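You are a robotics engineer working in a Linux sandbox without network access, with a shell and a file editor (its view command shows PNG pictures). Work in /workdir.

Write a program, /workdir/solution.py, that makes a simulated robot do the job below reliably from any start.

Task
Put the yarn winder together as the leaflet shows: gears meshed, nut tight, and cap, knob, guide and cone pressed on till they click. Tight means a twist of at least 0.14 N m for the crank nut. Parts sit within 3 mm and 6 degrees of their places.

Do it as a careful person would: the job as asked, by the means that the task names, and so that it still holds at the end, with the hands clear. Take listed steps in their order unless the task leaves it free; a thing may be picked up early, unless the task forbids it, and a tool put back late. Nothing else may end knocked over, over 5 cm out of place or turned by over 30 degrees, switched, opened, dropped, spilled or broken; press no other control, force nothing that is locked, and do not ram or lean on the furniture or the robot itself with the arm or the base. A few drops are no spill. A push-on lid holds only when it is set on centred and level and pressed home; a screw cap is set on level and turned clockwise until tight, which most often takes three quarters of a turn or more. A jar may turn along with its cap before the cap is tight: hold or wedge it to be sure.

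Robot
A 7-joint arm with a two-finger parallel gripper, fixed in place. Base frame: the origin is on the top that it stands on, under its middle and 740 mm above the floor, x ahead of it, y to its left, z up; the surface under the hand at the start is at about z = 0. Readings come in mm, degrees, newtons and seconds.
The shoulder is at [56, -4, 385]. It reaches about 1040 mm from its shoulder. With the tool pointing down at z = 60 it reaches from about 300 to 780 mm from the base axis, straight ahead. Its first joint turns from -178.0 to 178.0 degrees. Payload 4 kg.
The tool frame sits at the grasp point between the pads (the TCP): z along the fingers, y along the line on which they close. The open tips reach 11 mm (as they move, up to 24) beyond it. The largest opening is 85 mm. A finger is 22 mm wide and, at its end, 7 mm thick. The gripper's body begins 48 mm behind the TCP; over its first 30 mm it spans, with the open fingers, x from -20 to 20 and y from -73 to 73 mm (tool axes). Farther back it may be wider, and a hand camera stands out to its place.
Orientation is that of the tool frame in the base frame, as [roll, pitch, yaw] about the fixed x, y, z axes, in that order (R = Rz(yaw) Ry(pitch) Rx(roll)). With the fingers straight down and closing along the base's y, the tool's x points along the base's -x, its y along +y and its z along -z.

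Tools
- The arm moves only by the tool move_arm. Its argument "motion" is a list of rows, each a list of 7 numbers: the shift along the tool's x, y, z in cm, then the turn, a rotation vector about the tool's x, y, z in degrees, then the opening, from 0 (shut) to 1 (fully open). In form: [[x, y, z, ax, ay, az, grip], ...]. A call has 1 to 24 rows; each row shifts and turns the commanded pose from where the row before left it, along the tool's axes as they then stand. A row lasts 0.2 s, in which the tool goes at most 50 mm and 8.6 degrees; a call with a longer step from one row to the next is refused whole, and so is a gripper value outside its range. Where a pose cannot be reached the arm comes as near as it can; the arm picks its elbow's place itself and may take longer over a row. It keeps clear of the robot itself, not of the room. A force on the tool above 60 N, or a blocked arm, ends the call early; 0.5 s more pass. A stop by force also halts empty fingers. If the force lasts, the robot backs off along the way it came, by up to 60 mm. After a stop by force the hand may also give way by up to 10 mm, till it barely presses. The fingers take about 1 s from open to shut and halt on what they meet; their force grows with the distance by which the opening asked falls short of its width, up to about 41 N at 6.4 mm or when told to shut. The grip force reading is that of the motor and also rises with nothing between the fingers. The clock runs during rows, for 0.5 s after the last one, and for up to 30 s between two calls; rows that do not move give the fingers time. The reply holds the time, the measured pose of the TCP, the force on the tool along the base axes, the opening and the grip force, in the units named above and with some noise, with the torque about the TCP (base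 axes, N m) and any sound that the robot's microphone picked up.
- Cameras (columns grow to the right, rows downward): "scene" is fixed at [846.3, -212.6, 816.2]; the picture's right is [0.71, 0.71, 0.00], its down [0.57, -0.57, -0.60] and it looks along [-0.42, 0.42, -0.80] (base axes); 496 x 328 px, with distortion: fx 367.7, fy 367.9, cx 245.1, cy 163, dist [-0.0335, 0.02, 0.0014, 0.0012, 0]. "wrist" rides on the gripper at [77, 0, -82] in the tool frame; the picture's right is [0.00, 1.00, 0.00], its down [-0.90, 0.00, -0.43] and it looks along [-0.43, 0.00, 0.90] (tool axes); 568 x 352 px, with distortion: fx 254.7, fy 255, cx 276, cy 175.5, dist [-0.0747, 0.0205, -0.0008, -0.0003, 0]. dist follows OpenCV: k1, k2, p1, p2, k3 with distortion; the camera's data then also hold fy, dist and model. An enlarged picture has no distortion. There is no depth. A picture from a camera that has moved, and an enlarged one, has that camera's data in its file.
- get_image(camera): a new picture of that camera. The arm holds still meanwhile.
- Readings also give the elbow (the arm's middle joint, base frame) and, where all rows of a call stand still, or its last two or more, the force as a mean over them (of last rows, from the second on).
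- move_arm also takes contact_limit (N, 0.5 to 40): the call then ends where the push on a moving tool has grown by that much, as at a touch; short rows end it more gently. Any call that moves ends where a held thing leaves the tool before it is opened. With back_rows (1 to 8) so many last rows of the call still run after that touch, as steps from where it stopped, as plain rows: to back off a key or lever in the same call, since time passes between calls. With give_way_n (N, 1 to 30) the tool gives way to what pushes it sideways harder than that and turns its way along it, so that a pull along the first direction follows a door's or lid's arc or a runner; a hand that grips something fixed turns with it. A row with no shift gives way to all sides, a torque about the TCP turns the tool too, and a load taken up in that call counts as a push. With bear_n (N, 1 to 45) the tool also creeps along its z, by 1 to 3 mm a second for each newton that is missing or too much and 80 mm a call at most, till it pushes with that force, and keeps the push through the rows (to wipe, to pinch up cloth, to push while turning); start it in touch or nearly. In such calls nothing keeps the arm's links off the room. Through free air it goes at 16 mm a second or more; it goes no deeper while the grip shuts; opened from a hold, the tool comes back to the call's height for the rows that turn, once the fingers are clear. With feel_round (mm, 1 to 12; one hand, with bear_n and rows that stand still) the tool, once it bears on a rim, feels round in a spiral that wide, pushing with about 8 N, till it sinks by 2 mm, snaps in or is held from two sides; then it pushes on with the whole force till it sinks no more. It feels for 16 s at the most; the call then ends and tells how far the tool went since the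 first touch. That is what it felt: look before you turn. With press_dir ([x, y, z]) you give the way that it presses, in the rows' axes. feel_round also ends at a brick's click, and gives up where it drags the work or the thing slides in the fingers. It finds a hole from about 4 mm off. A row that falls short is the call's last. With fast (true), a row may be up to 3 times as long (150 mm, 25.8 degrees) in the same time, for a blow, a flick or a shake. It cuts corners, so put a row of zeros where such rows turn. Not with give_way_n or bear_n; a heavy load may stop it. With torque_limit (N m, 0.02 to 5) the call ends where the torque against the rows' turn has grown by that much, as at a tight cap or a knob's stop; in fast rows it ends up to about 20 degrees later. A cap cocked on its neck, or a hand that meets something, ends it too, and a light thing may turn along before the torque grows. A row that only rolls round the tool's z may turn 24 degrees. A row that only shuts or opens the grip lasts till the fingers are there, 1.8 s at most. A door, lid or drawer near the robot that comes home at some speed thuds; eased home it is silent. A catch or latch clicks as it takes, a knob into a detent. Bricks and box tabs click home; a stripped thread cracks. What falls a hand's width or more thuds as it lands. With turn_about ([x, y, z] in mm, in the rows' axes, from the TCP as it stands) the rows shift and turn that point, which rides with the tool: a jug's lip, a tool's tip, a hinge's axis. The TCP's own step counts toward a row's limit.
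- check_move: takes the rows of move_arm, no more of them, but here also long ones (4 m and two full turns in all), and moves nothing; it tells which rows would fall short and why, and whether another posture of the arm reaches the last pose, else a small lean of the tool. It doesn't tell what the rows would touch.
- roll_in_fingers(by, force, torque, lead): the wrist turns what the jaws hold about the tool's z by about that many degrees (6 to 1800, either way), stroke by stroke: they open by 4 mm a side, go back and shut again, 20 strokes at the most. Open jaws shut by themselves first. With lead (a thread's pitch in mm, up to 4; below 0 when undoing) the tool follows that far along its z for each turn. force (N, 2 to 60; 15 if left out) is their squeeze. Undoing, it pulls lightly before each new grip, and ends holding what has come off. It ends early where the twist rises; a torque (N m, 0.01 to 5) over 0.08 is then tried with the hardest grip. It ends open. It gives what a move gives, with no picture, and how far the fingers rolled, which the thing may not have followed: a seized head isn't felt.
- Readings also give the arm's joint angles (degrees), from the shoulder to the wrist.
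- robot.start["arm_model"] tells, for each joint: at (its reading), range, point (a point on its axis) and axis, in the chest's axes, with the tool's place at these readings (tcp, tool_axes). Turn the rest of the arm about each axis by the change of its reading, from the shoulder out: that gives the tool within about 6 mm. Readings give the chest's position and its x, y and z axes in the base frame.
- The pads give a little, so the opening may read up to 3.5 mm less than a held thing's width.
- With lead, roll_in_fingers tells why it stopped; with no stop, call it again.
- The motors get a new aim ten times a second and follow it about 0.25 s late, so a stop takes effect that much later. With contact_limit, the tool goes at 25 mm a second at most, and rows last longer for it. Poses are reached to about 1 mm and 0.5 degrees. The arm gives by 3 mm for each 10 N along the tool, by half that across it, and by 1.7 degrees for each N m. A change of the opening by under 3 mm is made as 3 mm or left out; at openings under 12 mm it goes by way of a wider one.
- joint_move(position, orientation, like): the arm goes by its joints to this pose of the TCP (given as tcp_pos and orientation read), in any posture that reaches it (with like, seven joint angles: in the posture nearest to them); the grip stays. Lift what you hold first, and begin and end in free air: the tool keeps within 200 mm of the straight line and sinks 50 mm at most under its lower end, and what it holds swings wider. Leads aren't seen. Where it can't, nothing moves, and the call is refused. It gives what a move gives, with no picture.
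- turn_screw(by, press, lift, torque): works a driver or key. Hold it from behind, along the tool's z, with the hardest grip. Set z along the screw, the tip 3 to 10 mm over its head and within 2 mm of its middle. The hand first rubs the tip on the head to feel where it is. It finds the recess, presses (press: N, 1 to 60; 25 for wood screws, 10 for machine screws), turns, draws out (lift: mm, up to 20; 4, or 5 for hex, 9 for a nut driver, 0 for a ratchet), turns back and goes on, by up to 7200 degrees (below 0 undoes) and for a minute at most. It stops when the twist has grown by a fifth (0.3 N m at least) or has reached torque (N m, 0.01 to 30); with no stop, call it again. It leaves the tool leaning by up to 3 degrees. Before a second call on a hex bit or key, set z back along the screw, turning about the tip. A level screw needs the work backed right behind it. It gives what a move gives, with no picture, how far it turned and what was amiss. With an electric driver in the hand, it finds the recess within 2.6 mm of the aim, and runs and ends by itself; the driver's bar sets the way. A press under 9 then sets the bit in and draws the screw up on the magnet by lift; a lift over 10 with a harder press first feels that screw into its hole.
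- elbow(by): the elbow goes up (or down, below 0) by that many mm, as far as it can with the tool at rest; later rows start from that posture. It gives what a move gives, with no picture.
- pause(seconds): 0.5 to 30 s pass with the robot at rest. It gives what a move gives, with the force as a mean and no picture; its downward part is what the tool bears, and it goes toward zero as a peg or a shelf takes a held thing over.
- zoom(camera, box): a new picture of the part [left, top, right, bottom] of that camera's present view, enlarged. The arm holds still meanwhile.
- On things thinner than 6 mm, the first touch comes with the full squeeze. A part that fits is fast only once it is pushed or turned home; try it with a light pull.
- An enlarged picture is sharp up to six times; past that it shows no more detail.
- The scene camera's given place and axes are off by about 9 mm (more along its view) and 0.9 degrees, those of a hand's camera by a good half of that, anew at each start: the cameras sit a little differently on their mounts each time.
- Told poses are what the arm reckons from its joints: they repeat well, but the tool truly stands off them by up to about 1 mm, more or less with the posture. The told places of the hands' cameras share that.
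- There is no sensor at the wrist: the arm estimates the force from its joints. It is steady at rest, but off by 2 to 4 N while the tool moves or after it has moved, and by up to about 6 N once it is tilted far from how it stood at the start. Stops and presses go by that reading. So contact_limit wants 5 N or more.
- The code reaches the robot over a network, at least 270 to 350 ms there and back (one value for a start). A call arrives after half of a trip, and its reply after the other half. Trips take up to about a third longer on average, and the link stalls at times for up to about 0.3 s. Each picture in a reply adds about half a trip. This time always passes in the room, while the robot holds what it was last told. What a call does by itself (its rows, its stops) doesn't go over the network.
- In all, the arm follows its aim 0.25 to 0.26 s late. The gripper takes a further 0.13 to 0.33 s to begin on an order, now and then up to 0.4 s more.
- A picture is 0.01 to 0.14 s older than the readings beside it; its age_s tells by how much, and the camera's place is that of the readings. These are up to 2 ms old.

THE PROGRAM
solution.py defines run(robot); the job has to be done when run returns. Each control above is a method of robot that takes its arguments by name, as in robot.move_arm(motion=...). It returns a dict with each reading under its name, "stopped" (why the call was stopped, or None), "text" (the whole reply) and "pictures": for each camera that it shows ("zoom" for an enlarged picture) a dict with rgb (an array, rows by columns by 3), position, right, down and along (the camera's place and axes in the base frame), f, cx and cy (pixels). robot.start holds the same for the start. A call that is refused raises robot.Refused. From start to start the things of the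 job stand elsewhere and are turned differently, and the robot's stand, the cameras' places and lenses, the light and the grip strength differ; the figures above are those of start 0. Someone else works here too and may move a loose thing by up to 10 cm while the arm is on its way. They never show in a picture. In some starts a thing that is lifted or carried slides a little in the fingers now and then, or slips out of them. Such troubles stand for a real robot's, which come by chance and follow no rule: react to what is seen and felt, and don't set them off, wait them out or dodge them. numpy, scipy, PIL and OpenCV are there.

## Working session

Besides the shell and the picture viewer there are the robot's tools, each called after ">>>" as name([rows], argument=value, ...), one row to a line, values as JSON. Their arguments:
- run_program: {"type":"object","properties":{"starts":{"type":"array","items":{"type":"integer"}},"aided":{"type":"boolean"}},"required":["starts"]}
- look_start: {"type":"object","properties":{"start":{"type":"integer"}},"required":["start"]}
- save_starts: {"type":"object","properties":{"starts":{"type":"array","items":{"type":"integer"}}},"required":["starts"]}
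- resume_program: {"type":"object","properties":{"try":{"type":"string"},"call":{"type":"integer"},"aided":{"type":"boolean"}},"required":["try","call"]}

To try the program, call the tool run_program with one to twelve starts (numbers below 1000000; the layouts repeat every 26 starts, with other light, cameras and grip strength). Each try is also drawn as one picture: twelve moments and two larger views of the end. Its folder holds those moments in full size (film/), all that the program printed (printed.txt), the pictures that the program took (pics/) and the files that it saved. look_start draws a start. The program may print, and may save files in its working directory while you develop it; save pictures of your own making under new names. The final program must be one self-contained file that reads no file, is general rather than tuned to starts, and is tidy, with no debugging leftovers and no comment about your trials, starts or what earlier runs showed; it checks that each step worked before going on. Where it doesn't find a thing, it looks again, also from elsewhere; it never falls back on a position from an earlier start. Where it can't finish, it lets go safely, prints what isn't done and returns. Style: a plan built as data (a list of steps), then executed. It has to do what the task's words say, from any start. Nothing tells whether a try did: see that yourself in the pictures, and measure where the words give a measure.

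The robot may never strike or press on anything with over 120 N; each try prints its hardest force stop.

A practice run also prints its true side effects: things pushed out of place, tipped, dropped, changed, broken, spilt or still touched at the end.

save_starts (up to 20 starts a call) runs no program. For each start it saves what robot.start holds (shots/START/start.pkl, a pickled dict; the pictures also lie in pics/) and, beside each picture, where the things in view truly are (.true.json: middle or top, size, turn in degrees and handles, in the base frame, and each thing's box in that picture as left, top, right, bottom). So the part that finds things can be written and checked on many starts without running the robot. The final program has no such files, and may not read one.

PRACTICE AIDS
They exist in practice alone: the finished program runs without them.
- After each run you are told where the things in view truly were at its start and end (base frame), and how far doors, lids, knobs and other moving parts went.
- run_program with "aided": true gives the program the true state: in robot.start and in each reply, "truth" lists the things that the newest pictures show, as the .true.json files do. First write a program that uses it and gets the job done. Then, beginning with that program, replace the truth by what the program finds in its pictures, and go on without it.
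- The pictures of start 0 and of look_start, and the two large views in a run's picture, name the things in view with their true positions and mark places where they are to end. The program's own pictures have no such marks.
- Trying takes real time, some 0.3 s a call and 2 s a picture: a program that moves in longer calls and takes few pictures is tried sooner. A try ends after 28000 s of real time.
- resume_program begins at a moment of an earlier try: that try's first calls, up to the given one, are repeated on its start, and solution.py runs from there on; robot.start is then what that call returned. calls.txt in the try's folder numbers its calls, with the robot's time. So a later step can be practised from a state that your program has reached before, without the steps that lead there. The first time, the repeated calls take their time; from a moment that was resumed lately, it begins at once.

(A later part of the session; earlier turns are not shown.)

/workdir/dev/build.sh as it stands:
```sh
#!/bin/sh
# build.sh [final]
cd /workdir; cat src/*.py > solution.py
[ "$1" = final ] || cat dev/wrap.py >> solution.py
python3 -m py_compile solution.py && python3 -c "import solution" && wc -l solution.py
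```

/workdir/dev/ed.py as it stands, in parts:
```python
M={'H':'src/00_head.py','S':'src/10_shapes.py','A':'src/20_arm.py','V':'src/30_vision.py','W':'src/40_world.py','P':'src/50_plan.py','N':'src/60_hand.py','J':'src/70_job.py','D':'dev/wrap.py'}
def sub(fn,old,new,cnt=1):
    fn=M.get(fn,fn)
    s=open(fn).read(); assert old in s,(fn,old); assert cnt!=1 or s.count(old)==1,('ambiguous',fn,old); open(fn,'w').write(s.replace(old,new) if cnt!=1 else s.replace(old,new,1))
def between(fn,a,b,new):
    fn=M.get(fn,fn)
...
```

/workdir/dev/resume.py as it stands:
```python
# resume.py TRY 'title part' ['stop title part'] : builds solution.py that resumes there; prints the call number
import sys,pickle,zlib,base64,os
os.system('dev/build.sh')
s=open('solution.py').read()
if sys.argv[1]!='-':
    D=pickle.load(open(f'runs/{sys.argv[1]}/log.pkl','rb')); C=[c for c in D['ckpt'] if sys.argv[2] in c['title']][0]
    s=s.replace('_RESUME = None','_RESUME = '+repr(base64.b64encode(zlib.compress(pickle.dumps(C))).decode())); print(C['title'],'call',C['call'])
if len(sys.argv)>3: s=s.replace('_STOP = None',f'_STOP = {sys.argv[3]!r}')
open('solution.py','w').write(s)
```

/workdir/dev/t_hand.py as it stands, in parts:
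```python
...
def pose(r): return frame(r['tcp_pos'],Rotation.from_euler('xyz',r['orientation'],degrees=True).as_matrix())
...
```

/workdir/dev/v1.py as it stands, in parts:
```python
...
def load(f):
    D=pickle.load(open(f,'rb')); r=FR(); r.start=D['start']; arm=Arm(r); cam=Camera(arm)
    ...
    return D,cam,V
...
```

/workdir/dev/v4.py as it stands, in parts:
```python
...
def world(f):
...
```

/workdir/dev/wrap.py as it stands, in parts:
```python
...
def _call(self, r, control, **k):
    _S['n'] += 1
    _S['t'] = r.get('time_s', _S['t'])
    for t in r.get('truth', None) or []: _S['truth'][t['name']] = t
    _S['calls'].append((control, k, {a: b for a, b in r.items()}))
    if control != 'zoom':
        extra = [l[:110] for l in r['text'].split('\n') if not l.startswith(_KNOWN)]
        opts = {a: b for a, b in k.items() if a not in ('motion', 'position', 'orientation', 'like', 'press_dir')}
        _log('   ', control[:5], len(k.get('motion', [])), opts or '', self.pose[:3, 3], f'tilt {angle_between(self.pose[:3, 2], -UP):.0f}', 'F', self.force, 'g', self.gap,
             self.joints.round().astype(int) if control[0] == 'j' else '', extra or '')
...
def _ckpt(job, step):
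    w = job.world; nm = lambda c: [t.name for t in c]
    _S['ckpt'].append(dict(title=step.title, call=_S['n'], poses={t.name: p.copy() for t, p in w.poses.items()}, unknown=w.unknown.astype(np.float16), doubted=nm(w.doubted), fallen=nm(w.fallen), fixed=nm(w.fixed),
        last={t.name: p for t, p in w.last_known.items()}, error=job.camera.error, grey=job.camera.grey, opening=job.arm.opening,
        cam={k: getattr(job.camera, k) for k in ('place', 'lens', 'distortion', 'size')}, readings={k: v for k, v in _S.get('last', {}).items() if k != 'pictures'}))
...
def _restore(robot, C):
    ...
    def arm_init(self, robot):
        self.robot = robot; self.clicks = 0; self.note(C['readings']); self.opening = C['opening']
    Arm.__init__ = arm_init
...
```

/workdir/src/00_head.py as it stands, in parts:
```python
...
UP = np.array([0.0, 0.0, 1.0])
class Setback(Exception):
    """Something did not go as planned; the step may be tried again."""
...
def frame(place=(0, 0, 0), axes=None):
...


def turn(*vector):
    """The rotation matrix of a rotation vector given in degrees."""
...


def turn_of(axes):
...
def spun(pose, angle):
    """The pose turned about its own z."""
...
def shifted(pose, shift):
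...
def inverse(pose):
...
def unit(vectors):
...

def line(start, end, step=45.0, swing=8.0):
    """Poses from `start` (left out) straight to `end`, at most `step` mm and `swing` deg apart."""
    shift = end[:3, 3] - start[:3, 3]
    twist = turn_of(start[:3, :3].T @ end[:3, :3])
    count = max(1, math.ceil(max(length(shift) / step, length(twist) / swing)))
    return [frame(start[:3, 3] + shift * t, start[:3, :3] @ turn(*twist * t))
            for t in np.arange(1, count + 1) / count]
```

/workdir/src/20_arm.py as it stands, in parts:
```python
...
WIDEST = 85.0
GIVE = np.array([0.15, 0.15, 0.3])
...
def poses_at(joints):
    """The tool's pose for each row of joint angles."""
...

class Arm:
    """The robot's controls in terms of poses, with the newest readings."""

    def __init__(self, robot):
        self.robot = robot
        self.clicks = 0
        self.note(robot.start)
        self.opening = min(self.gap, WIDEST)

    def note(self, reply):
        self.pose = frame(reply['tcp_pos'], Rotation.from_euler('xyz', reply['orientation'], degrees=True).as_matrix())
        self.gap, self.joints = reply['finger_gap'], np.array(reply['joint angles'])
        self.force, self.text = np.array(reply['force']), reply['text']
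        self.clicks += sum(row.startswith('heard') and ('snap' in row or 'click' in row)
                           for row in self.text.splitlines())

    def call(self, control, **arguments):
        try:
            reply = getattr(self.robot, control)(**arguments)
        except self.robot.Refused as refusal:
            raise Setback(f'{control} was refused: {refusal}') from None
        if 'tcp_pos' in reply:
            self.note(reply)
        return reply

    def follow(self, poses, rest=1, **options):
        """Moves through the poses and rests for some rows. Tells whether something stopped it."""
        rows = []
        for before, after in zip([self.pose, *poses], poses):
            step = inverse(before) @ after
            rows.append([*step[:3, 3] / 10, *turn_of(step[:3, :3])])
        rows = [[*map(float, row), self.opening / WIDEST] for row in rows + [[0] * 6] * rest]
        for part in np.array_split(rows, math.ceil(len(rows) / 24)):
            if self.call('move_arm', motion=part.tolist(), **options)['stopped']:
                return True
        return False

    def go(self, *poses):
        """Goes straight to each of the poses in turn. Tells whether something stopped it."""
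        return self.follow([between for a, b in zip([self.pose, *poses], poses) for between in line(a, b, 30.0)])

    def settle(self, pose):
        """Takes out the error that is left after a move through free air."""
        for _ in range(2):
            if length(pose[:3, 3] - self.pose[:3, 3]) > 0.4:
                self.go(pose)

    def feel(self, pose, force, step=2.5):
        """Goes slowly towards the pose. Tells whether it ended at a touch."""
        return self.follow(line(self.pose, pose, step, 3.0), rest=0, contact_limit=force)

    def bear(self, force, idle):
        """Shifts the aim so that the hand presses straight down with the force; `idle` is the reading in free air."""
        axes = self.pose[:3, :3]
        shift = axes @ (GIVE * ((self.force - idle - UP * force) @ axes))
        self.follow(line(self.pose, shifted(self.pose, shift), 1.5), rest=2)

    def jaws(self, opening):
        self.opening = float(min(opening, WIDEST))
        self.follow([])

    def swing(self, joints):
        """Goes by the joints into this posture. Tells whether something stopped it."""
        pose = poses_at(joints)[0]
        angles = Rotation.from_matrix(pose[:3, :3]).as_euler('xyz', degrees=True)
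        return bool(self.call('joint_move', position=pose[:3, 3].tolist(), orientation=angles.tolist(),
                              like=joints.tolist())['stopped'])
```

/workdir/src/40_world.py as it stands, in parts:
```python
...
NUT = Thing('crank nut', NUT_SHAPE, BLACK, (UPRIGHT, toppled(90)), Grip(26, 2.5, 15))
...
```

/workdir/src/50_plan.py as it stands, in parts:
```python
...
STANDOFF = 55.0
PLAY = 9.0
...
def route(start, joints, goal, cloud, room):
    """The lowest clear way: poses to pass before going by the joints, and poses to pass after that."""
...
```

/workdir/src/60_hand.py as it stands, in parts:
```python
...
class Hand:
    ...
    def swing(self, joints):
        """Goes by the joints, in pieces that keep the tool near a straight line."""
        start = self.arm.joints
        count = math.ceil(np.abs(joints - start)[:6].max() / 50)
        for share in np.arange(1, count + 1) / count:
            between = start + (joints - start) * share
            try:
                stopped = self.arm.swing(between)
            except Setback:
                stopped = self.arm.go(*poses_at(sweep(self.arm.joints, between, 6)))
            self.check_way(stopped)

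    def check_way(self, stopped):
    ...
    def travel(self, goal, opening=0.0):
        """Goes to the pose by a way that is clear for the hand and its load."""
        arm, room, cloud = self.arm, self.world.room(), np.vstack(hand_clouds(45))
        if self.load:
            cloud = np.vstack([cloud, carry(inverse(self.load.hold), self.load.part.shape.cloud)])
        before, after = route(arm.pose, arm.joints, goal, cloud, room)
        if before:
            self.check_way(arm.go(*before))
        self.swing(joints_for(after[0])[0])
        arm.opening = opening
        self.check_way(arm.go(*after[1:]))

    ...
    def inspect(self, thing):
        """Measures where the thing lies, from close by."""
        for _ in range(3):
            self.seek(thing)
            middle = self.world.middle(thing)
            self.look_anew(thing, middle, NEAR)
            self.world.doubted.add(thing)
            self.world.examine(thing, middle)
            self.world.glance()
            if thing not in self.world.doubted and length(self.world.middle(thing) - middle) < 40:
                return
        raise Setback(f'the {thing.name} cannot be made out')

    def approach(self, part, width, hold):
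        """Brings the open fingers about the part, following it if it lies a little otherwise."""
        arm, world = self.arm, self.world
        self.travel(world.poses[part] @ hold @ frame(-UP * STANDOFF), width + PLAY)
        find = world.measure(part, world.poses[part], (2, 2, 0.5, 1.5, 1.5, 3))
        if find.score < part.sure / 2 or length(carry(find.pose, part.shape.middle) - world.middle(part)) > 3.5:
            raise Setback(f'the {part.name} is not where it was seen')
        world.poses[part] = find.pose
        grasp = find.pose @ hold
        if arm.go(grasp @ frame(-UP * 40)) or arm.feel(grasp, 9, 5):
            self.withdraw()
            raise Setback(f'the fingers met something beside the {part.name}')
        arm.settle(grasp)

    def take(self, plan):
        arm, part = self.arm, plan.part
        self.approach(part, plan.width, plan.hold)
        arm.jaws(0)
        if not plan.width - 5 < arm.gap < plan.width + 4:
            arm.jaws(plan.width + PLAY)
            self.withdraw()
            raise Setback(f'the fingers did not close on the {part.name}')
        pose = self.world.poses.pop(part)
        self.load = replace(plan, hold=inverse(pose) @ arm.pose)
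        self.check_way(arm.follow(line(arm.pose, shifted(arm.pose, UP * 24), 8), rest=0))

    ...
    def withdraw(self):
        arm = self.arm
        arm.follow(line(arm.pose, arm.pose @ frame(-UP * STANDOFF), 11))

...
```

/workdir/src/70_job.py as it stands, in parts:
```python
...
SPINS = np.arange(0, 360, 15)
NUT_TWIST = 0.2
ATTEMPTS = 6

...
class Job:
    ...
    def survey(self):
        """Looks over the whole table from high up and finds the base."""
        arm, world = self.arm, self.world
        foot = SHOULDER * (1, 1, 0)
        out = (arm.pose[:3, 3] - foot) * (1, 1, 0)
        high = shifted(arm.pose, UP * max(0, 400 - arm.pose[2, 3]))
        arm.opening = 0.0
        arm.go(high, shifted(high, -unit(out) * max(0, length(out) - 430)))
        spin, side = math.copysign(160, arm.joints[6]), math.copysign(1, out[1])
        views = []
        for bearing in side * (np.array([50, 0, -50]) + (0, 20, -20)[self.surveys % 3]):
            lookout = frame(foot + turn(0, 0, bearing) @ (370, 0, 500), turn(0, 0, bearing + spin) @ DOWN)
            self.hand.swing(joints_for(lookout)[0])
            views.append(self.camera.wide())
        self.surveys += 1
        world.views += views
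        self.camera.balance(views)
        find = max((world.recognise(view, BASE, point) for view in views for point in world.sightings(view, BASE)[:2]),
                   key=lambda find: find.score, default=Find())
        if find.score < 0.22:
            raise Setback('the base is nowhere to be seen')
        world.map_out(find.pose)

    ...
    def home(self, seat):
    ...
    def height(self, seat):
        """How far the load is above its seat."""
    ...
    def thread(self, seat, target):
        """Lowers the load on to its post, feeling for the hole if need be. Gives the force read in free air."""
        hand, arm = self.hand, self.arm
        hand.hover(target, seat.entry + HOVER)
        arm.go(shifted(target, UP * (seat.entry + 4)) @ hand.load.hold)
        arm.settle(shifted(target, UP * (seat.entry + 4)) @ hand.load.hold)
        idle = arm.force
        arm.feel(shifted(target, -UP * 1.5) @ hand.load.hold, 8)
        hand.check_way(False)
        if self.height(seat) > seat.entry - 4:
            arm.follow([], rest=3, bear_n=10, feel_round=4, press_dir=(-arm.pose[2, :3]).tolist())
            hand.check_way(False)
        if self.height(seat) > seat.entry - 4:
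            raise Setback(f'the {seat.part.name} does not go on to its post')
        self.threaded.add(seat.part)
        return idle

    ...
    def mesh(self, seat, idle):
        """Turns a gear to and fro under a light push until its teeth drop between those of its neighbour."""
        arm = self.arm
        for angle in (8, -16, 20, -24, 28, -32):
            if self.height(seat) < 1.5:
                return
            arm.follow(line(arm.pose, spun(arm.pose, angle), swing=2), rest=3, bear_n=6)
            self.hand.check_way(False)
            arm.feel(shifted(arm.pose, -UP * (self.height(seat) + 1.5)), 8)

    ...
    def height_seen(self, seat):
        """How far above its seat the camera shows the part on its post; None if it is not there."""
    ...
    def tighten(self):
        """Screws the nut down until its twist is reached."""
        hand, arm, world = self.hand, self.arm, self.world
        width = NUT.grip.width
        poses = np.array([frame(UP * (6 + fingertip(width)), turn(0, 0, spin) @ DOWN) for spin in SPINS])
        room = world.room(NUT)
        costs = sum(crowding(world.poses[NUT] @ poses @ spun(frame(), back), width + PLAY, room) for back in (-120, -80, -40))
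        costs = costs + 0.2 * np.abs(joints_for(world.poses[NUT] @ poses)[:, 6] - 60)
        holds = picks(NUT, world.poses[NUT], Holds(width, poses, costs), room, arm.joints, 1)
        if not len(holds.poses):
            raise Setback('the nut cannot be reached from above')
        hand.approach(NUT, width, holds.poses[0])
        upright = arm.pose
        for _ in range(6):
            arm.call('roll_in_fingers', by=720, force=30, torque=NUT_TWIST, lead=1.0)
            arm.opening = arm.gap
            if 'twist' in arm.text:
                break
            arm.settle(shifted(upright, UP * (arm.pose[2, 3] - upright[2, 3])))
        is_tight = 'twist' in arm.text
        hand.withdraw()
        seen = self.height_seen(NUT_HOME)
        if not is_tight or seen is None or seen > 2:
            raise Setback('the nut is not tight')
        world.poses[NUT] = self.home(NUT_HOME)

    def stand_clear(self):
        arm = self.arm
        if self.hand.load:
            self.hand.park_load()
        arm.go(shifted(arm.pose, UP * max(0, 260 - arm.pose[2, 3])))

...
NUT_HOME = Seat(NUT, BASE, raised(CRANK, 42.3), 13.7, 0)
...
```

```bash
cd /workdir && cat > /tmp/e.py <<'E'
exec(open('dev/ed.py').read())
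between('A','class Arm:',None,'''class Arm:
    """The robot's controls in terms of poses. `pose` is where the tool is, `aim` where it is told to be."""

    def __init__(self, robot):
        self.robot = robot
        self.clicks = 0
        self.note(robot.start)
        self.aim, self.opening = self.pose, min(self.gap, WIDEST)

    def note(self, reply):
        self.pose = frame(reply['tcp_pos'], Rotation.from_euler('xyz', reply['orientation'], degrees=True).as_matrix())
        self.gap, self.joints = reply['finger_gap'], np.array(reply['joint angles'])
        self.force, self.text = np.array(reply['force']), reply['text']
        self.clicks += sum(row.startswith('heard') and ('snap' in row or 'click' in row)
                           for row in self.text.splitlines())

    def call(self, control, **arguments):
        try:
            reply = getattr(self.robot, control)(**arguments)
        except self.robot.Refused as refusal:
            raise Setback(f'{control} was refused: {refusal}') from None
        if 'tcp_pos' in reply:
            self.note(reply)
        return reply

    def give(self, force):
        """How far the tool gives way to the force."""
        axes = self.pose[:3, :3]
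        return axes @ (GIVE * (force @ axes))

    def follow(self, poses, rest=1, **options):
        """Moves through the poses and rests for some rows. Tells whether something stopped it."""
        poses = np.array([*poses, *[[self.aim, *poses][-1]] * rest])
        for some in np.array_split(poses, math.ceil(len(poses) / 24)):
            steps = [inverse(before) @ after for before, after in zip([self.aim, *some], some)]
            rows = [np.r_[step[:3, 3] / 10, turn_of(step[:3, :3]), self.opening / WIDEST].tolist() for step in steps]
            stopped = self.call('move_arm', motion=rows, **options)['stopped']
            fell_short = 'out of reach' in self.text
            if stopped or fell_short:
                self.aim = self.pose
                if fell_short:
                    self.swing(self.pose, self.joints)
                return True
            self.aim = some[-1]
        return False

    def go(self, *poses):
        """Goes straight to each of the poses in turn. Tells whether something stopped it."""
        return self.follow([between for a, b in zip([self.aim, *poses], poses) for between in line(a, b)])

    def slide(self, shift, step=30.0, rest=1):
        """Shifts the aim by at most `step` mm a row. Tells whether something stopped it."""
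        return self.follow(line(self.aim, shifted(self.aim, shift), step), rest)

    def feel(self, pose, force, step=2.5):
        """Goes slowly towards the pose. Tells whether it ended at a touch."""
        start = self.aim
        touched = self.follow(line(start, pose, step, 3.0), rest=0, contact_limit=force)
        if touched:
            way = unit((pose - start)[:3, 3])
            self.aim = shifted(start, way * (way @ (self.pose - start)[:3, 3]))
        return touched

    def bear(self, force, idle):
        """Shifts the aim so that the hand presses straight down with the force; `idle` is the reading in free air."""
        self.slide(self.give(self.force - idle - UP * force), 1.5, rest=2)

    def creep(self, poses, force, idle, **options):
        """Moves through the poses while it creeps down to keep up the force."""
        stopped = self.follow(poses, rest=3, bear_n=force, press_dir=(-self.aim[2, :3]).tolist(), **options)
        self.aim = self.pose if stopped else shifted(self.pose, -self.give(self.force - idle))

    def screw(self, angle, twist, pitch):
        """Turns what stands between the fingers by up to the angle. Tells whether the twist was reached."""
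        self.call('roll_in_fingers', by=angle, force=30, torque=twist, lead=pitch)
        self.aim, self.opening = self.pose, self.gap
        return 'twist' in self.text

    def jaws(self, opening):
        self.opening = float(min(opening, WIDEST))
        self.follow([])

    def swing(self, pose, joints):
        """Goes by the joints to the pose, in this posture. Tells whether something stopped it."""
        angles = Rotation.from_matrix(pose[:3, :3]).as_euler('xyz', degrees=True)
        stopped = self.call('joint_move', position=pose[:3, 3].tolist(), orientation=angles.tolist(),
                            like=joints.tolist())['stopped']
        self.aim = self.pose if stopped else pose
        return bool(stopped)
''')
sub('H','def line(start, end, step=45.0, swing=8.0):','def line(start, end, step=30.0, swing=8.0):')
sub('N','stopped = self.arm.swing(between)','stopped = self.arm.swing(poses_at(between)[0], between)')
sub('N','''        before, after = route(arm.pose, arm.joints, goal, cloud, room)
        if before:
            self.check_way(arm.go(*before))
        self.swing''','''        for _ in range(3):
            before, after = route(arm.aim, arm.joints, goal, cloud, room)
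            if before:
                self.check_way(arm.go(*before))
            if not before or abs(arm.joints[2]) < 8:
                break
        self.swing''')
sub('N','''        arm.settle(grasp)
''','')
sub('N','self.check_way(arm.follow(line(arm.pose, shifted(arm.pose, UP * 24), 8), rest=0))','self.check_way(arm.slide(UP * 24, 8, rest=0))')
sub('N','''        arm = self.arm
        arm.follow(line(arm.pose, arm.pose @ frame(-UP * STANDOFF), 11))''','''        self.arm.slide(-self.arm.aim[:3, 2] * STANDOFF, 11)''')
sub('J','''        high = shifted(arm.pose, UP * max(0, 400 - arm.pose[2, 3]))''','''        high = shifted(arm.aim, UP * max(0, 400 - arm.aim[2, 3]))''')
sub('J','''        arm.settle(shifted(target, UP * (seat.entry + 4)) @ hand.load.hold)
''','')
sub('J','''arm.follow([], rest=3, bear_n=10, feel_round=4, press_dir=(-arm.pose[2, :3]).tolist())''','arm.creep([], 10, idle, feel_round=4)')
sub('J','''arm.follow(line(arm.pose, spun(arm.pose, angle), swing=2), rest=3, bear_n=6)''','arm.creep(line(arm.aim, spun(arm.aim, angle), swing=2), 6, idle)')
sub('J','''arm.feel(shifted(arm.pose, -UP * (self.height(seat) + 1.5)), 8)''','''arm.feel(shifted(arm.aim, -UP * (self.height(seat) + 1.5)), 8)''')
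sub('J','''        arm.go(shifted(arm.pose, UP * max(0, 260 - arm.pose[2, 3])))''','''        arm.slide(UP * max(0, 260 - arm.aim[2, 3]))''')
between('J','''        upright = arm.pose
''','''        hand.withdraw()
        seen = self.height_seen(NUT_HOME)''','''        for angle in (1800, 720, 720):
            is_tight = arm.screw(angle, NUT_TWIST, NUT_PITCH)
            if 'stopped' in arm.text:
                break
        arm.jaws(width + PLAY)
''')
sub('J','''        if not is_tight or seen is None or seen > 2:
            raise Setback('the nut is not tight')
        world.poses[NUT] = self.home(NUT_HOME)
''','''        if seen is not None:
            world.poses[NUT] = shifted(self.home(NUT_HOME), UP * max(seen, 0))
        if not is_tight or seen is None or seen > 3:
            raise Setback('the nut is not tight')
''')
sub('J','NUT_TWIST = 0.2\n','NUT_TWIST, NUT_PITCH = 0.2, 1.0\n')
sub('J','for back in (-120, -80, -40))','for back in (45, 90, 135))')
sub('J','[:, 6] - 60)','[:, 6] - 90)')
sub('D',"self.note(C['readings']); self.opening = C['opening']","self.note(C['readings']); self.opening = C['opening']; self.aim = C.get('aim', self.pose)")
sub('D',"opening=job.arm.opening,","opening=job.arm.opening, aim=job.arm.aim,")
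sub('D',"self.pose[:3, 3], f'tilt","self.pose[:3, 3], 'd', (self.pose - self.aim)[:3, 3] if False else '', f'tilt") if False else None
E
python3 /tmp/e.py && grep -n "line(" src/*.py && python3 dev/resume.py 018_start1 'tighten'
```

```text
src/00_head.py:92:def line(start, end, step=30.0, swing=8.0):
src/20_arm.py:94:        return self.follow([between for a, b in zip([self.aim, *poses], poses) for between in line(a, b)])
src/20_arm.py:98:        return self.follow(line(self.aim, shifted(self.aim, shift), step), rest)
src/20_arm.py:103:        touched = self.follow(line(start, pose, step, 3.0), rest=0, contact_limit=force)
src/50_plan.py:204:        legs = np.array([pose for high, near in zip(highs, inner) for pose in [high] + line(high, near, 20)])
src/70_job.py:145:            arm.creep(line(arm.aim, spun(arm.aim, angle), swing=2), 6, idle)
1853 solution.py
tighten the nut call 150
```

>>> resume_program(try="018_start1", call=150, aided=true)

```text
start 1: the program ran to its end; ended at 772 s after 165 calls; force stops 0; side effects: none; picture: runs/019_start1/film.png
truly, at the start (base frame, mm): small gear middle [408.0, 135.0, 27.0], turned -89.0 degrees; idler gear middle [320.0, 216.0, 12.0], turned -25.0 degrees; crank gear middle [504.0, 344.0, 13.0], turned 101.0 degrees; crank nut middle [911.0, 195.0, 8.0], turned -126.0 degrees; crank knob middle [776.0, -31.0, 9.0], turned 85.0 degrees; yarn guide middle [801.0, 264.0, 69.0], turned -6.0 degrees; winding cone middle [604.0, 126.0, 38.0], turned -49.0 degrees; peg block middle [752.0, 269.0, 17.0], turned -6.0 degrees; leaflet middle [480.0, 507.0, 133.0], turned 0.0 degrees
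truly, at the end (base frame, mm): small gear middle [480.0, 245.0, 45.0], turned -91.0 degrees; idler gear middle [525.0, 245.0, 30.0], turned -34.0 degrees; crank gear middle [593.0, 245.0, 31.0], turned -48.0 degrees; crank nut middle [593.0, 245.0, 50.0], turned -136.0 degrees; axle cap middle [525.0, 245.0, 51.0], turned 78.0 degrees; crank knob middle [612.0, 224.0, 48.0], turned -41.0 degrees; yarn guide middle [405.0, 245.0, 82.0], turned -2.0 degrees; winding cone middle [482.0, 241.0, 114.0], turned 117.0 degrees; leaflet middle [480.0, 507.0, 133.0], turned 0.0 degrees; peg block middle [752.0, 269.0, 17.0], turned -6.0 degrees
  0.7] g 0.0  
[ 716.6 #291] recognise winding cone [488.2  12.4  38.4] s=0.72 sup=143 at [491.1  11.5  38.8] tilt 88.7 err [0.1 0.5 0.8] ttilt 88
[ 716.6 #292] TAKE winding cone cost 42 width 33 tilts 53 36 to [480.5 245.1  58. ] hold [ 1.5  6.2 56.4]
[ 725.8 #293]     joint 0  [423.4  63.3  99.9] tilt 17 F [-0.4 -1.3  2.1] g 0.0 [ 13  47   0 104   6  45 -52] 
[ 730.9 #294]     joint 0  [490.2  55.4  98.4] tilt 53 F [ 0.5 -1.2  0.4] g 0.0 [34 66  0 85 42 73 32] 
[ 733.2 #295]     move_ 3  [489.8  55.4  77.4] tilt 53 F [ 2.6 -1.8 -0.5] g 42.5  
[ 733.2 #296] measure winding cone s=0.55 sup=87 at [491.5  12.5  38.2] tilt 89.1 err [0.5 1.5 0.2] ttilt 88 moved [0.44, 1.01, -0.58] [-0.5 -0.5  0.1]
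[ 735.0 #297]     move_ 2  [489.6  45.1  67.9] tilt 54 F [ 0.1 -3.3  0.3] g 42.5  
[ 737.4 #298]     move_ 8 {'contact_limit': 9} [487.9  12.4  44.2] tilt 54 F [ 1.5 -2.1  0.6] g 42.5  
[ 739.3 #299]     move_ 1  [488.   12.7  44.3] tilt 54 F [ 1.4 -2.1  0.8] g 36.9  
[ 740.7 #300]     move_ 3  [488.5  12.7  68.9] tilt 54 F [ 2.4 -0.9  0.8] g 36.9  
[ 742.8 #301]     move_ 5  [488.3  12.8 148.1] tilt 54 F [ 1.2 -2.2  0. ] g 36.9  
[ 752.9 #302]     joint 0  [487.2 247.2 148.6] tilt 36 F [ 0.5 -1.4 -1. ] g 36.9 [  43   63    3   62   17   86 -132] 
[ 754.3 #303]     move_ 3  [486.6 246.9 144.4] tilt 36 F [ 0.  -2.5  1.5] g 36.9  
[ 754.3 #304] measure winding cone s=0.58 sup=79 at [483.2 240.7 144.1] tilt 0.5 err [ 1.2 -0.3  1.1] ttilt 1 moved [0.05, -0.62, 0.6] [ 0.1 -0.6  0.1]
[ 756.1 #305]     move_ 2  [486.  247.5 132.8] tilt 37 F [ 0.  -1.3 -0.1] g 36.9  
[ 758.5 #306]     move_ 8 {'contact_limit': 8} [486.8 247.7 117.2] tilt 36 F [ 0.  -1.5  7.6] g 36.9  
[ 758.5 #306] threaded 2.3 off [0.7 0.6]
[ 760.1 #307]     move_ 4  [487.1 247.4 117.1] tilt 36 F [-0.5 -1.2  9.4] g 36.9  
[ 761.7 #308]     move_ 4  [487.2 247.3 117. ] tilt 36 F [-0.2 -1.4 14.6] g 36.9  
[ 763.4 #309]     move_ 4  [487.2 247.1 115.8] tilt 36 F [-1.6 -0.5 19.9] g 36.9  ['heard: snap']
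[ 763.4 #309] let go at [481.5 245.2  58.9] in base [-44.4   0.   58.9]
[ 765.3 #310]     move_ 6  [487.1 247.4 115.8] tilt 37 F [ 0.3 -1.4 10.5] g 36.9  
[ 767.0 #311]     move_ 1  [487.  247.3 115.8] tilt 37 F [ 1.5 -0.9  0.9] g 42.5  
[ 769.2 #312]     move_ 7  [492.7 278.6 154.9] tilt 37 F [ 0.3 -2.4 -1.4] g 42.8  
[ 769.2 #313] SEEN winding cone 2.36635985506647
[ 769.2 #313] ===== stand clear cpu 23
[ 771.8 #314]     move_ 5  [493.5 278.8 260.4] tilt 36 F [ 0.4 -3.6  0. ] g 42.8  
[ 771.8 #314] END cpu 23
```

View /workdir/runs/019_start1/film.png

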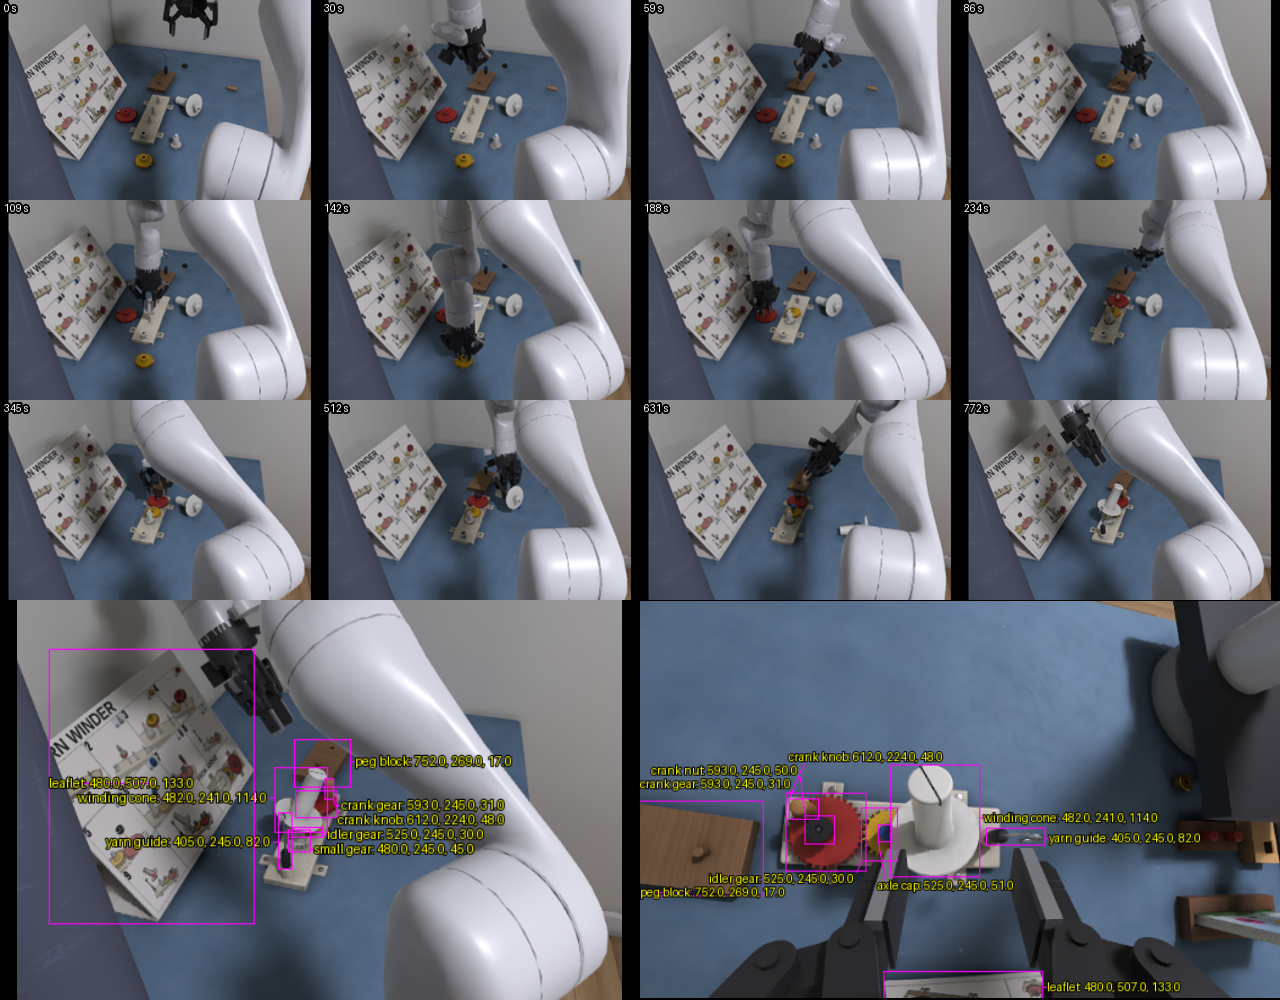

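```bash
cd /workdir && cut -c1-220 runs/019*/printed.txt | head -150
```

```text
[   0.0 #150] ===== tighten the nut cpu 0
[ 267.9 #151]     joint 0  [563.8 331.8 104.7] tilt 20 F [ 0.1 -0.6  1. ] g 35.3 [ 33  50   3  96 -24  16  54] 
[ 271.3 #152]     joint 0  [594.3 244.4 133.5] tilt 0 F [ 0.5 -0.9  0.6] g 35.3 [25 54  2 74 -2 53 97] 
[ 272.8 #153]     move_ 3  [594.4 245.4 133.8] tilt 0 F [ 0.2 -0.6  0. ] g 35.3  
[ 272.8 #154] measure crank nut s=0.58 sup=31 at [593.3 245.2  56.5] tilt 0.5 err [0.3 0.2 0.5] ttilt 0 moved [-1.03, -0.12, 0.05] [-0.6 -0.3 -0. ]
[ 274.5 #155]     move_ 2  [592.8 245.  118.8] tilt 1 F [-0.7 -1.   0.6] g 35.3  
[ 277.2 #156]     move_ 9 {'contact_limit': 9} [593.4 245.1  79.3] tilt 1 F [-0.2 -0.5  1.8] g 35.3  
[ 344.7 #157]     roll_ 0 {'by': 1800, 'force': 30, 'torque': 0.2, 'lead': 1.0} [593.2 244.3  76.8] tilt 0 F [-0.8  0.7  2.1] g 38.4  ['fingers rolled: 1010.0', 'strokes: 6']
[ 406.2 #158]     roll_ 0 {'by': 720, 'force': 30, 'torque': 0.2, 'lead': 1.0} [593.8 244.8  75.5] tilt 0 F [-0.1 -1.   0.3] g 38.4  ['fingers rolled: 720.0', 'strokes: 5']
[ 460.0 #159]     roll_ 0 {'by': 720, 'force': 30, 'torque': 0.2, 'lead': 1.0} [593.6 244.8  75.1] tilt 1 F [-0.3 -0.6  0.4] g 38.4  ['fingers rolled: 425.0', 'strokes: 5', 'stopped: the twist at the wrist rose to the to
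[ 461.5 #160]     move_ 1  [593.7 244.8  75.1] tilt 1 F [-0.4 -0.4  0.5] g 35.3  
[ 463.5 #161]     move_ 6  [593.4 245.4 130.6] tilt 1 F [-0.9 -1.4 -0.2] g 35.3  
[ 463.5 #162] SEEN crank nut 0.37954473802875555
[ 463.5 #162] ===== press on the cap cpu 1
[ 463.5 #162] inspect axle cap
[ 463.5 #162] look for axle cap [624.8  91.7   7.5] 230.0
[ 466.6 #163]     joint 0  [642.4  81.6 146.8] tilt 15 F [-0.4 -1.8  0.5] g 35.3 [  4  62   0  54  -9  77 -31] 
[ 468.6 #164]     move_ 3  [642.1  81.8 147.2] tilt 15 F [ 0.1 -1.6  1.4] g 0.0  
[ 468.6 #165] recognise axle cap [624.8  91.7   7.5] s=0.69 sup=19 at [624.4  92.    7.5] tilt 0.1 err [ 0.4  0.  -0.5] ttilt 0
[ 468.6 #166] inspect axle cap
[ 468.6 #166] look for axle cap [624.4  92.    7.5] 230.0
[ 475.5 #167]     joint 0  [633.6 108.9 146.8] tilt 15 F [-0.5 -1.2  0.8] g 0.0 [16 60 -1 59 11 72 39] 
[ 477.0 #168]     move_ 3  [633.7 108.7 146.7] tilt 15 F [-0.4 -1.2  1. ] g 0.0  
[ 477.0 #169] recognise axle cap [624.4  92.    7.5] s=0.56 sup=14 at [624.4  91.6   7.4] tilt 0.1 err [ 0.4 -0.4 -0.6] ttilt 0
[ 477.0 #170] inspect winding cone
[ 477.0 #170] look for winding cone [592.8 132.8  33.4] 230.0
[ 486.1 #171]     joint 0  [593.2 113.  173.1] tilt 15 F [-1.3 -0.6  0.6] g 0.0 [  4  45   2  86 -21  50 -79] 
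[ 487.5 #172]     move_ 3  [593.2 113.1 173. ] tilt 15 F [-1.4 -0.5  0.6] g 0.0  
[ 487.5 #173] recognise winding cone [592.8 132.8  33.4] s=0.62 sup=118 at [604.8 126.2  38.9] tilt 88.5 err [0.8 0.2 0.9] ttilt 88
[ 487.5 #174] TAKE winding cone cost 97 width 33 tilts 18 17 to [481.2 -44.4  40.5] hold [-1.4  7.6 55.8]
[ 500.6 #175]     joint 0  [614.8 138.  120.6] tilt 17 F [-1.  -1.5  0.8] g 0.0 [17 65 -1 54  7 78 35] 
[ 502.9 #176]     move_ 3  [615.1 138.2 100.3] tilt 18 F [-0.1 -1.1  0.2] g 41.9  
[ 502.9 #177] measure winding cone s=0.62 sup=108 at [604.6 127.6  38.4] tilt 88.7 err [0.6 1.6 0.4] ttilt 88 moved [-0.17, 1.36, -0.48] [-0.4 -0.1 -0. ]
[ 504.7 #178]     move_ 2  [611.1 137.1  85.9] tilt 18 F [ 1.9 -1.4 -0.4] g 41.9  
[ 507.4 #179]     move_ 9 {'contact_limit': 9} [601.6 129.4  47.9] tilt 18 F [-0.4 -1.4  2.1] g 41.9  
[ 509.5 #180]     move_ 1  [601.9 129.7  48.5] tilt 18 F [0.3 1.  1.3] g 36.3  
[ 510.9 #181]     move_ 3  [602.2 129.6  72. ] tilt 18 F [ 0.5 -0.8  0.6] g 36.3  
[ 512.4 #182]     move_ 3  [602.  129.4  84.3] tilt 18 F [-0.8 -0.9  0.8] g 36.3  
[ 514.5 #183]     joint 0  [561.3  50.7  80.1] tilt 19 F [ 0.4 -3.3  0.8] g 36.3 [15 57  0 84 21 52 40] 
[ 516.7 #184]     joint 0  [483.3  12.   84.7] tilt 17 F [ 1.5 -1.4  0.6] g 36.3 [ 14  48   0 109  34  32  48] 
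[ 518.1 #185]     move_ 3  [484.1  11.4  64.2] tilt 17 F [-0.4 -1.5  0.2] g 36.3  
[ 518.1 #186] measure winding cone s=0.46 sup=51 at [488.5  11.5  53.4] tilt 90.6 err [ 0.5  0.5 -0.6] ttilt 88 moved [0.39, 0.15, 1.03] [-0.  -2.7  0.2]
[ 521.3 #187]     move_ 10 {'contact_limit': 6} [483.5  11.7  49.3] tilt 16 F [ 1.1 -1.4 -1.9] g 36.3  ['stopped in row 9: the force on the tool changed by as much as was asked; the commanded pose now lies on the ro']
[ 521.3 #187] let go at [481.1 -44.2  41.4] in base [ -44.6 -289.4   41.4]
[ 522.7 #188]     move_ 3  [483.8  11.9  49.3] tilt 15 F [ 0.6 -1.   2.3] g 36.3  
[ 524.1 #189]     move_ 1  [483.7  11.7  49.2] tilt 15 F [ 0.2  0.  -0.9] g 41.9  
[ 526.3 #190]     move_ 7  [483.1  25.9 101.9] tilt 15 F [ 0.3 -1.8  0.4] g 41.9  
[ 526.3 #190] inspect axle cap
[ 526.3 #190] look for axle cap [624.4  91.6   7.4] 230.0
[ 528.0 #191]     move_ 3  [483.   25.9 112. ] tilt 15 F [ 1.7 -1.2  0.7] g 41.9  
[ 532.4 #192]     joint 0  [607.3 101.3 146.7] tilt 15 F [ 0.1 -1.8  0.7] g 41.9 [ 16  44   0  95  20  32 117] 
[ 534.5 #193]     move_ 3  [607.3 101.2 147.6] tilt 15 F [ 0.2 -1.1  1. ] g 0.0  
[ 534.5 #194] recognise axle cap [624.4  91.6   7.4] s=0.84 sup=26 at [624.9  91.9   7.3] tilt 0.2 err [ 0.9 -0.1 -0.7] ttilt 0
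[ 534.5 #195] TAKE axle cap cost 13 width 18 tilts 0 0 to [525.9 245.1  43.2] hold [ 0.   0.  26.5]
[ 538.3 #196]     joint 0  [624.3  92.4  80.8] tilt 0 F [-0.5 -1.3  0.8] g 0.0 [  9  57  -1  79   1  44 140] 
[ 539.7 #197]     move_ 3  [624.4  91.3  80.9] tilt 0 F [-0.1 -1.9  0.8] g 26.7  
[ 539.7 #198] measure axle cap s=0.90 sup=28 at [624.6  91.9   7.2] tilt 0.8 err [ 0.6 -0.1 -0.8] ttilt 0 moved [-0.37, 0.01, -0.15] [-0.1 -0.5  0. ]
[ 541.4 #199]     move_ 2  [623.7  92.5  66.3] tilt 1 F [ 0.3 -2.7  0.7] g 26.7  
[ 544.0 #200]     move_ 9 {'contact_limit': 9} [624.2  92.1  26.1] tilt 1 F [ 0.5 -1.9  0.1] g 26.7  
[ 545.8 #201]     move_ 1  [623.8  92.   25.9] tilt 1 F [ 0.6 -2.   0.4] g 17.7  
[ 547.2 #202]     move_ 3  [624.1  91.9  50.4] tilt 1 F [ 0.  -2.5 -0.4] g 17.7  
[ 549.1 #203]     move_ 4  [624.1  92.2  95.2] tilt 1 F [ 0.7 -2.  -0.7] g 17.7  
[ 550.8 #204]     joint 0  [525.2 245.9  95.5] tilt 0 F [-0.3 -0.1  1.7] g 17.7 [ 26  51  -2  89   3  40 149] 
[ 552.2 #205]     move_ 3  [525.6 245.   94.3] tilt 0 F [-0.4 -1.4  1.3] g 17.7  
[ 552.2 #206] measure axle cap s=0.44 sup=8 at [527.5 245.2  74.3] tilt 0.6 err [ 1.5  0.2 -1.7] ttilt 1 moved [-1.39, 0.01, 1.32] [ 0.  -0.7 -0. ]
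[ 553.9 #207]     move_ 2  [523.8 245.   84.2] tilt 1 F [ 0.5 -0.8  1.6] g 17.7  
[ 555.9 #208]     move_ 6 {'contact_limit': 8} [524.6 244.7  70.3] tilt 0 F [ 0.4 -1.7  3.3] g 17.7  
[ 555.9 #208] threaded -0.4 off [ 0.5 -0.2]
[ 557.7 #209]     move_ 5  [525.1 244.5  69.2] tilt 0 F [ 0.1 -2.9  8.8] g 17.7  ['heard: snap']
[ 557.7 #209] let go at [526.9 244.6  41.7] in base [ 1.  -0.5 41.7]
[ 559.4 #210]     move_ 4  [525.2 244.5  69.2] tilt 0 F [ 1.1 -2.2  5. ] g 17.7  
[ 561.3 #211]     move_ 1  [525.  244.5  69. ] tilt 0 F [ 0.1 -3.   1.6] g 26.7  
[ 563.5 #212]     move_ 7  [524.6 244.1 122.4] tilt 0 F [-0.1 -1.9  1.5] g 26.7  
[ 563.5 #213] SEEN axle cap -0.8152108576278039
[ 563.5 #213] ===== press on the knob cpu 10
[ 563.5 #213] look for crank gear [594.2 244.8  31.3] 230.0
[ 565.8 #214]     joint 0  [575.3 245.  171.5] tilt 15 F [-0.2 -0.5  1.3] g 26.7 [ 29  42  -1  94  15  32 139] 
[ 567.8 #215]     move_ 3  [575.  244.9 171. ] tilt 15 F [-0.1 -0.7  1.3] g 0.0  
[ 567.8 #216] inspect crank knob
[ 567.8 #216] look for crank knob [776.8 -30.7   8.5] 230.0
[ 571.1 #217]     joint 0  [759.6 -21.3 148. ] tilt 15 F [-1.1  0.2  0.5] g 0.0 [  1  59   0  61  10  48 142] 
[ 572.5 #218]     move_ 3  [759.6 -21.4 148. ] tilt 15 F [-1.2  0.2  0.4] g 0.0  
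[ 572.5 #219] recognise crank knob [776.8 -30.7   8.5] s=0.91 sup=39 at [776.2 -30.7   8.5] tilt 90.0 err [ 0.2  0.3 -0.5] ttilt 90
[ 572.5 #220] TAKE crank knob cost 90 width 40 tilts 10 5 to [631.9 -24.    8.5] hold [-17.2   3.   20. ]
[ 584.3 #221]     joint 0  [763.5 -26.3  79.4] tilt 10 F [-0.8 -1.7  1.8] g 0.0 [-2 66  1 56 -1 47 -2] 
[ 585.7 #222]     move_ 3  [763.4 -29.4  79.8] tilt 10 F [ 0.6 -2.1  1. ] g 48.7  
[ 585.7 #223] measure crank knob s=0.91 sup=37 at [776.5 -30.3   8.5] tilt 89.7 err [ 0.5  0.7 -0.5] ttilt 90 moved [0.29, 0.31, -0.04] [ 0.3 -0.  -0.4]
[ 587.5 #224]     move_ 2  [766.5 -29.4  65.6] tilt 10 F [ 1.4 -0.7  1.3] g 48.7  
[ 589.9 #225]     move_ 8 {'contact_limit': 9} [773.5 -30.   25.4] tilt 10 F [-0.3 -0.3  0.8] g 48.7  
[ 591.5 #226]     move_ 1  [773.7 -30.2  26. ] tilt 10 F [0.6 0.1 1.6] g 40.0  
[ 592.9 #227]     move_ 3  [773.2 -30.6  49.9] tilt 10 F [ 0.2 -0.4  0.1] g 40.0  
[ 594.8 #228]     joint 0  [633.9  -4.6  43.4] tilt 5 F [ 0.1 -1.1  1.4] g 40.0 [-1 64  0 71  0 51  0] 
[ 596.3 #229]     move_ 3  [633.7  -3.5  42.3] tilt 5 F [ 0.  -1.2  0.9] g 40.0  
[ 596.3 #230] measure crank knob s=0.94 sup=40 at [631.6  -2.9  24.5] tilt 90.0 err [-0.4  0.1 -1.5] ttilt 90 moved [-0.2, -0.55, 0.19] [ 0.  0. -0.]
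[ 599.6 #231]     move_ 10 {'contact_limit': 6} [633.9  -4.7  25.1] tilt 5 F [-0.4 -2.1  1.4] g 40.0  ['stopped in row 10: the force on the tool changed by as much as was asked; the commanded pose now lies on the r']
[ 599.6 #231] let go at [631.7 -24.1   7.3] in base [ 106.  -269.1    7.3]
[ 601.0 #232]     move_ 3  [634.1  -4.7  25.1] tilt 5 F [-0.1 -1.9  1.4] g 40.0  
[ 602.4 #233]     move_ 1  [634.1  -4.7  25.1] tilt 5 F [-0.2 -2.1  1. ] g 49.3  
[ 604.4 #234]     move_ 6  [638.4  -4.9  79.8] tilt 5 F [ 1.3 -1.3 -1. ] g 49.3  
[ 604.4 #234] inspect crank knob
[ 604.4 #234] look for crank knob [632.   -4.1   7.3] 230.0
[ 606.8 #235]     joint 0  [648.7   6.4 146.7] tilt 15 F [-0.1 -2.2  1.5] g 49.3 [ 3 63 -1 52  8 79 24] 
[ 609.0 #236]     move_ 3  [648.6   5.9 146.5] tilt 15 F [-0.2 -2.4  1.5] g 0.0  
[ 609.0 #237] recognise crank knob [632.   -4.1   7.3] s=0.88 sup=38 at [633.2  -3.4   9.9] tilt 84.5 err [0.2 0.6 0.9] ttilt 90
[ 609.0 #238] TAKE crank knob cost 31 width 17 tilts 40 45 to [611.3 222.6  28.3] hold [-15.2   4.1  35. ]
[ 613.6 #239]     joint 0  [636.6  45.   70. ] tilt 40 F [ 0.9 -1.5  0.7] g 0.0 [23 72  1 60 36 72 46] 
[ 615.9 #240]     move_ 3  [636.3  44.8  69.8] tilt 40 F [ 0.2 -1.8  0.8] g 26.0  
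[ 615.9 #241] measure crank knob s=0.86 sup=39 at [632.5  -2.4   9.7] tilt 87.0 err [-0.5  1.6  0.7] ttilt 90 moved [-0.69, 1.0, -0.13] [-2.5 -0.   2.5]
[ 617.6 #242]     move_ 2  [632.7  38.8  55.8] tilt 42 F [ 0.4 -1.1  0.7] g 26.0  
[ 620.0 #243]     move_ 8 {'contact_limit': 9} [632.4  11.1  26.3] tilt 42 F [-0.4 -2.  -0.5] g 26.0  
[ 621.6 #244]     move_ 1  [632.5  11.4  26.5] tilt 42 F [-0.2 -2.7 -0.3] g 16.7  
[ 623.0 #245]     move_ 3  [632.7  11.4  50.5] tilt 42 F [ 0.9 -1.4  0. ] g 16.7  
[ 624.9 #246]     move_ 5  [632.9  12.  129.9] tilt 42 F [ 0.8 -2.3  1.8] g 16.7  
[ 628.1 #247]     joint 0  [578.5  95.6  74.9] tilt 26 F [ 1.  -1.3  0.2] g 16.7 [12 70  2 53  1 82 91] 
[ 631.4 #248]     joint 0  [621.1 209.4 130.5] tilt 45 F [ 0.  -1.6  0.3] g 16.7 [  2  77  -4  38 -32  93 130] 
[ 633.0 #249]     move_ 4  [621.2 209.7  94.8] tilt 45 F [ 0.1 -3.1  2.5] g 16.7  
[ 633.0 #250] measure crank knob s=0.78 sup=34 at [610.  223.9  79.6] tilt 3.1 err [-1.  -0.1  1.6] ttilt 3 moved [1.07, -0.33, 1.82] [-0.1 -3.2 -0.1]
[ 634.7 #251]     move_ 2  [622.7 207.9  82.7] tilt 48 F [-0.3 -2.6 -0.2] g 16.7  
[ 637.3 #252]     move_ 9 {'contact_limit': 8} [623.  208.3  64.2] tilt 49 F [-1.8 -0.4  7. ] g 16.7  
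[ 637.3 #252] threaded 1.9 off [-0.1  0.7]
[ 638.9 #253]     move_ 4  [623.  208.4  64.1] tilt 49 F [-1.3 -1.4  8.7] g 16.7  
[ 640.7 #254]     move_ 4  [623.4 208.8  63.7] tilt 49 F [-1.  -2.9 11.9] g 16.7  
[ 642.5 #255]     move_ 5  [623.4 208.9  63. ] tilt 49 F [-1.2 -5.2 15.6] g 16.7  ['heard: snap']
[ 642.5 #255] let go at [611.6 224.   29. ] in base [ 85.7 -21.   29. ]
[ 644.3 #256]     move_ 5  [623.4 208.9  63.1] tilt 49 F [-0.6 -3.3 11.2] g 16.7  
[ 646.2 #257]     move_ 1  [623.3 208.8  63.2] tilt 49 F [-1.5 -1.8  1.9] g 26.4  
[ 648.2 #258]     move_ 6  [646.6 176.8  93.8] tilt 48 F [-0.9 -0.4  0.7] g 26.4  
[ 648.2 #259] SEEN crank knob 3.1213678854675138
[ 648.2 #259] ===== press in the guide cpu 16
[ 648.2 #259] inspect yarn guide
[ 648.2 #259] look for yarn guide [801.5 263.9  69.4] 230.0
[ 650.5 #260]     move_ 3  [646.3 177.1 113.9] tilt 48 F [-0.9 -1.2  1.4] g 26.4  
[ 653.5 #261]     joint 0  [782.  263.9 209. ] tilt 15 F [ 0.  -1.3  1.3] g 26.4 [ 22  66  -1  34   7  67 156] 
[ 655.3 #262]     move_ 3  [782.  263.8 208.8] tilt 15 F [ 0.3 -1.6  1.3] g 0.0  
[ 655.3 #263] recognise yarn guide [801.5 263.9  69.4] s=0.55 sup=50 at [801.5 264.1  69.3] tilt 1.1 err [0.5 0.1 0.3] ttilt 0
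[ 655.3 #264] TAKE yarn guide cost 37 width 16 tilts 37 36 to [405.5 245.2  16.7] hold [-1.7 -6.4 59.1]
[ 663.0 #265]     joint 0  [788.2 226.5 186.5] tilt 37 F [-0.6  0.9  1.1] g 0.0 [  5  65   1  50 -42  56  88] 
[ 665.4 #266]     move_ 5  [788.1 227.2 106.8] tilt 37 F [ 0.1 -1.2  0.4] g 24.8  
[ 665.4 #267] measure yarn guide s=0.42 sup=30 at [801.2 264.5  69.2] tilt 2.3 err [0.2 0.5 0.2] ttilt 0 moved [-0.24, 0.45, -0.03] [ 1.5 -0.2  0. ]
[ 667.2 #268]     move_ 2  [790.8 235.3  93.1] tilt 38 F [-1.5  0.2  0.6] g 24.8  
[ 669.6 #269]     move_ 8 {'contact_limit': 9} [799.4 258.9  62.8] tilt 38 F [-1.9 -1.2 -0.6] g 24.8  
[ 671.2 #270]     move_ 1  [799.5 258.8  62.8] tilt 38 F [-1.9 -1.1 -0.3] g 15.5  
[ 672.6 #271]     move_ 3  [798.7 258.8  86.3] tilt 38 F [-1.  -1.4 -0.1] g 15.5  
[ 674.8 #272]     move_ 6  [799.2 258.6 187. ] tilt 38 F [-0.9  0.   0.8] g 15.5  
[ 678.5 #273]     joint 0  [761.1 101.2 137.3] tilt 23 F [ 0.2 -0.6  1. ] g 15.5 [ 9 55  1 74 -1 28 49] 
[ 681.5 #274]     joint 0  [681.4 119.7 167.8] tilt 34 F [-0.2 -0.6 -0.4] g 15.5 [ 10  44   0 104  34  -2  20] 
[ 681.5 #274] REFUSED joint_move was refused: it found no way there; nothing moved
[ 686.1 #275]     move_ 17  [404.  238.8 186.9] tilt 36 F [-0.6 -1.2  0.5] g 15.5  
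[ 688.0 #276]     move_ 5  [404.3 238.8 110.9] tilt 36 F [-0.9 -2.3  1.1] g 15.5  
[ 688.0 #277] measure yarn guide s=0.35 sup=19 at [405.7 244.1 117.8] tilt 0.6 err [-0.3 -0.9  0.8] ttilt 2 moved [-0.22, 0.17, -0.98] [ 0.1 -0.7  0. ]
```

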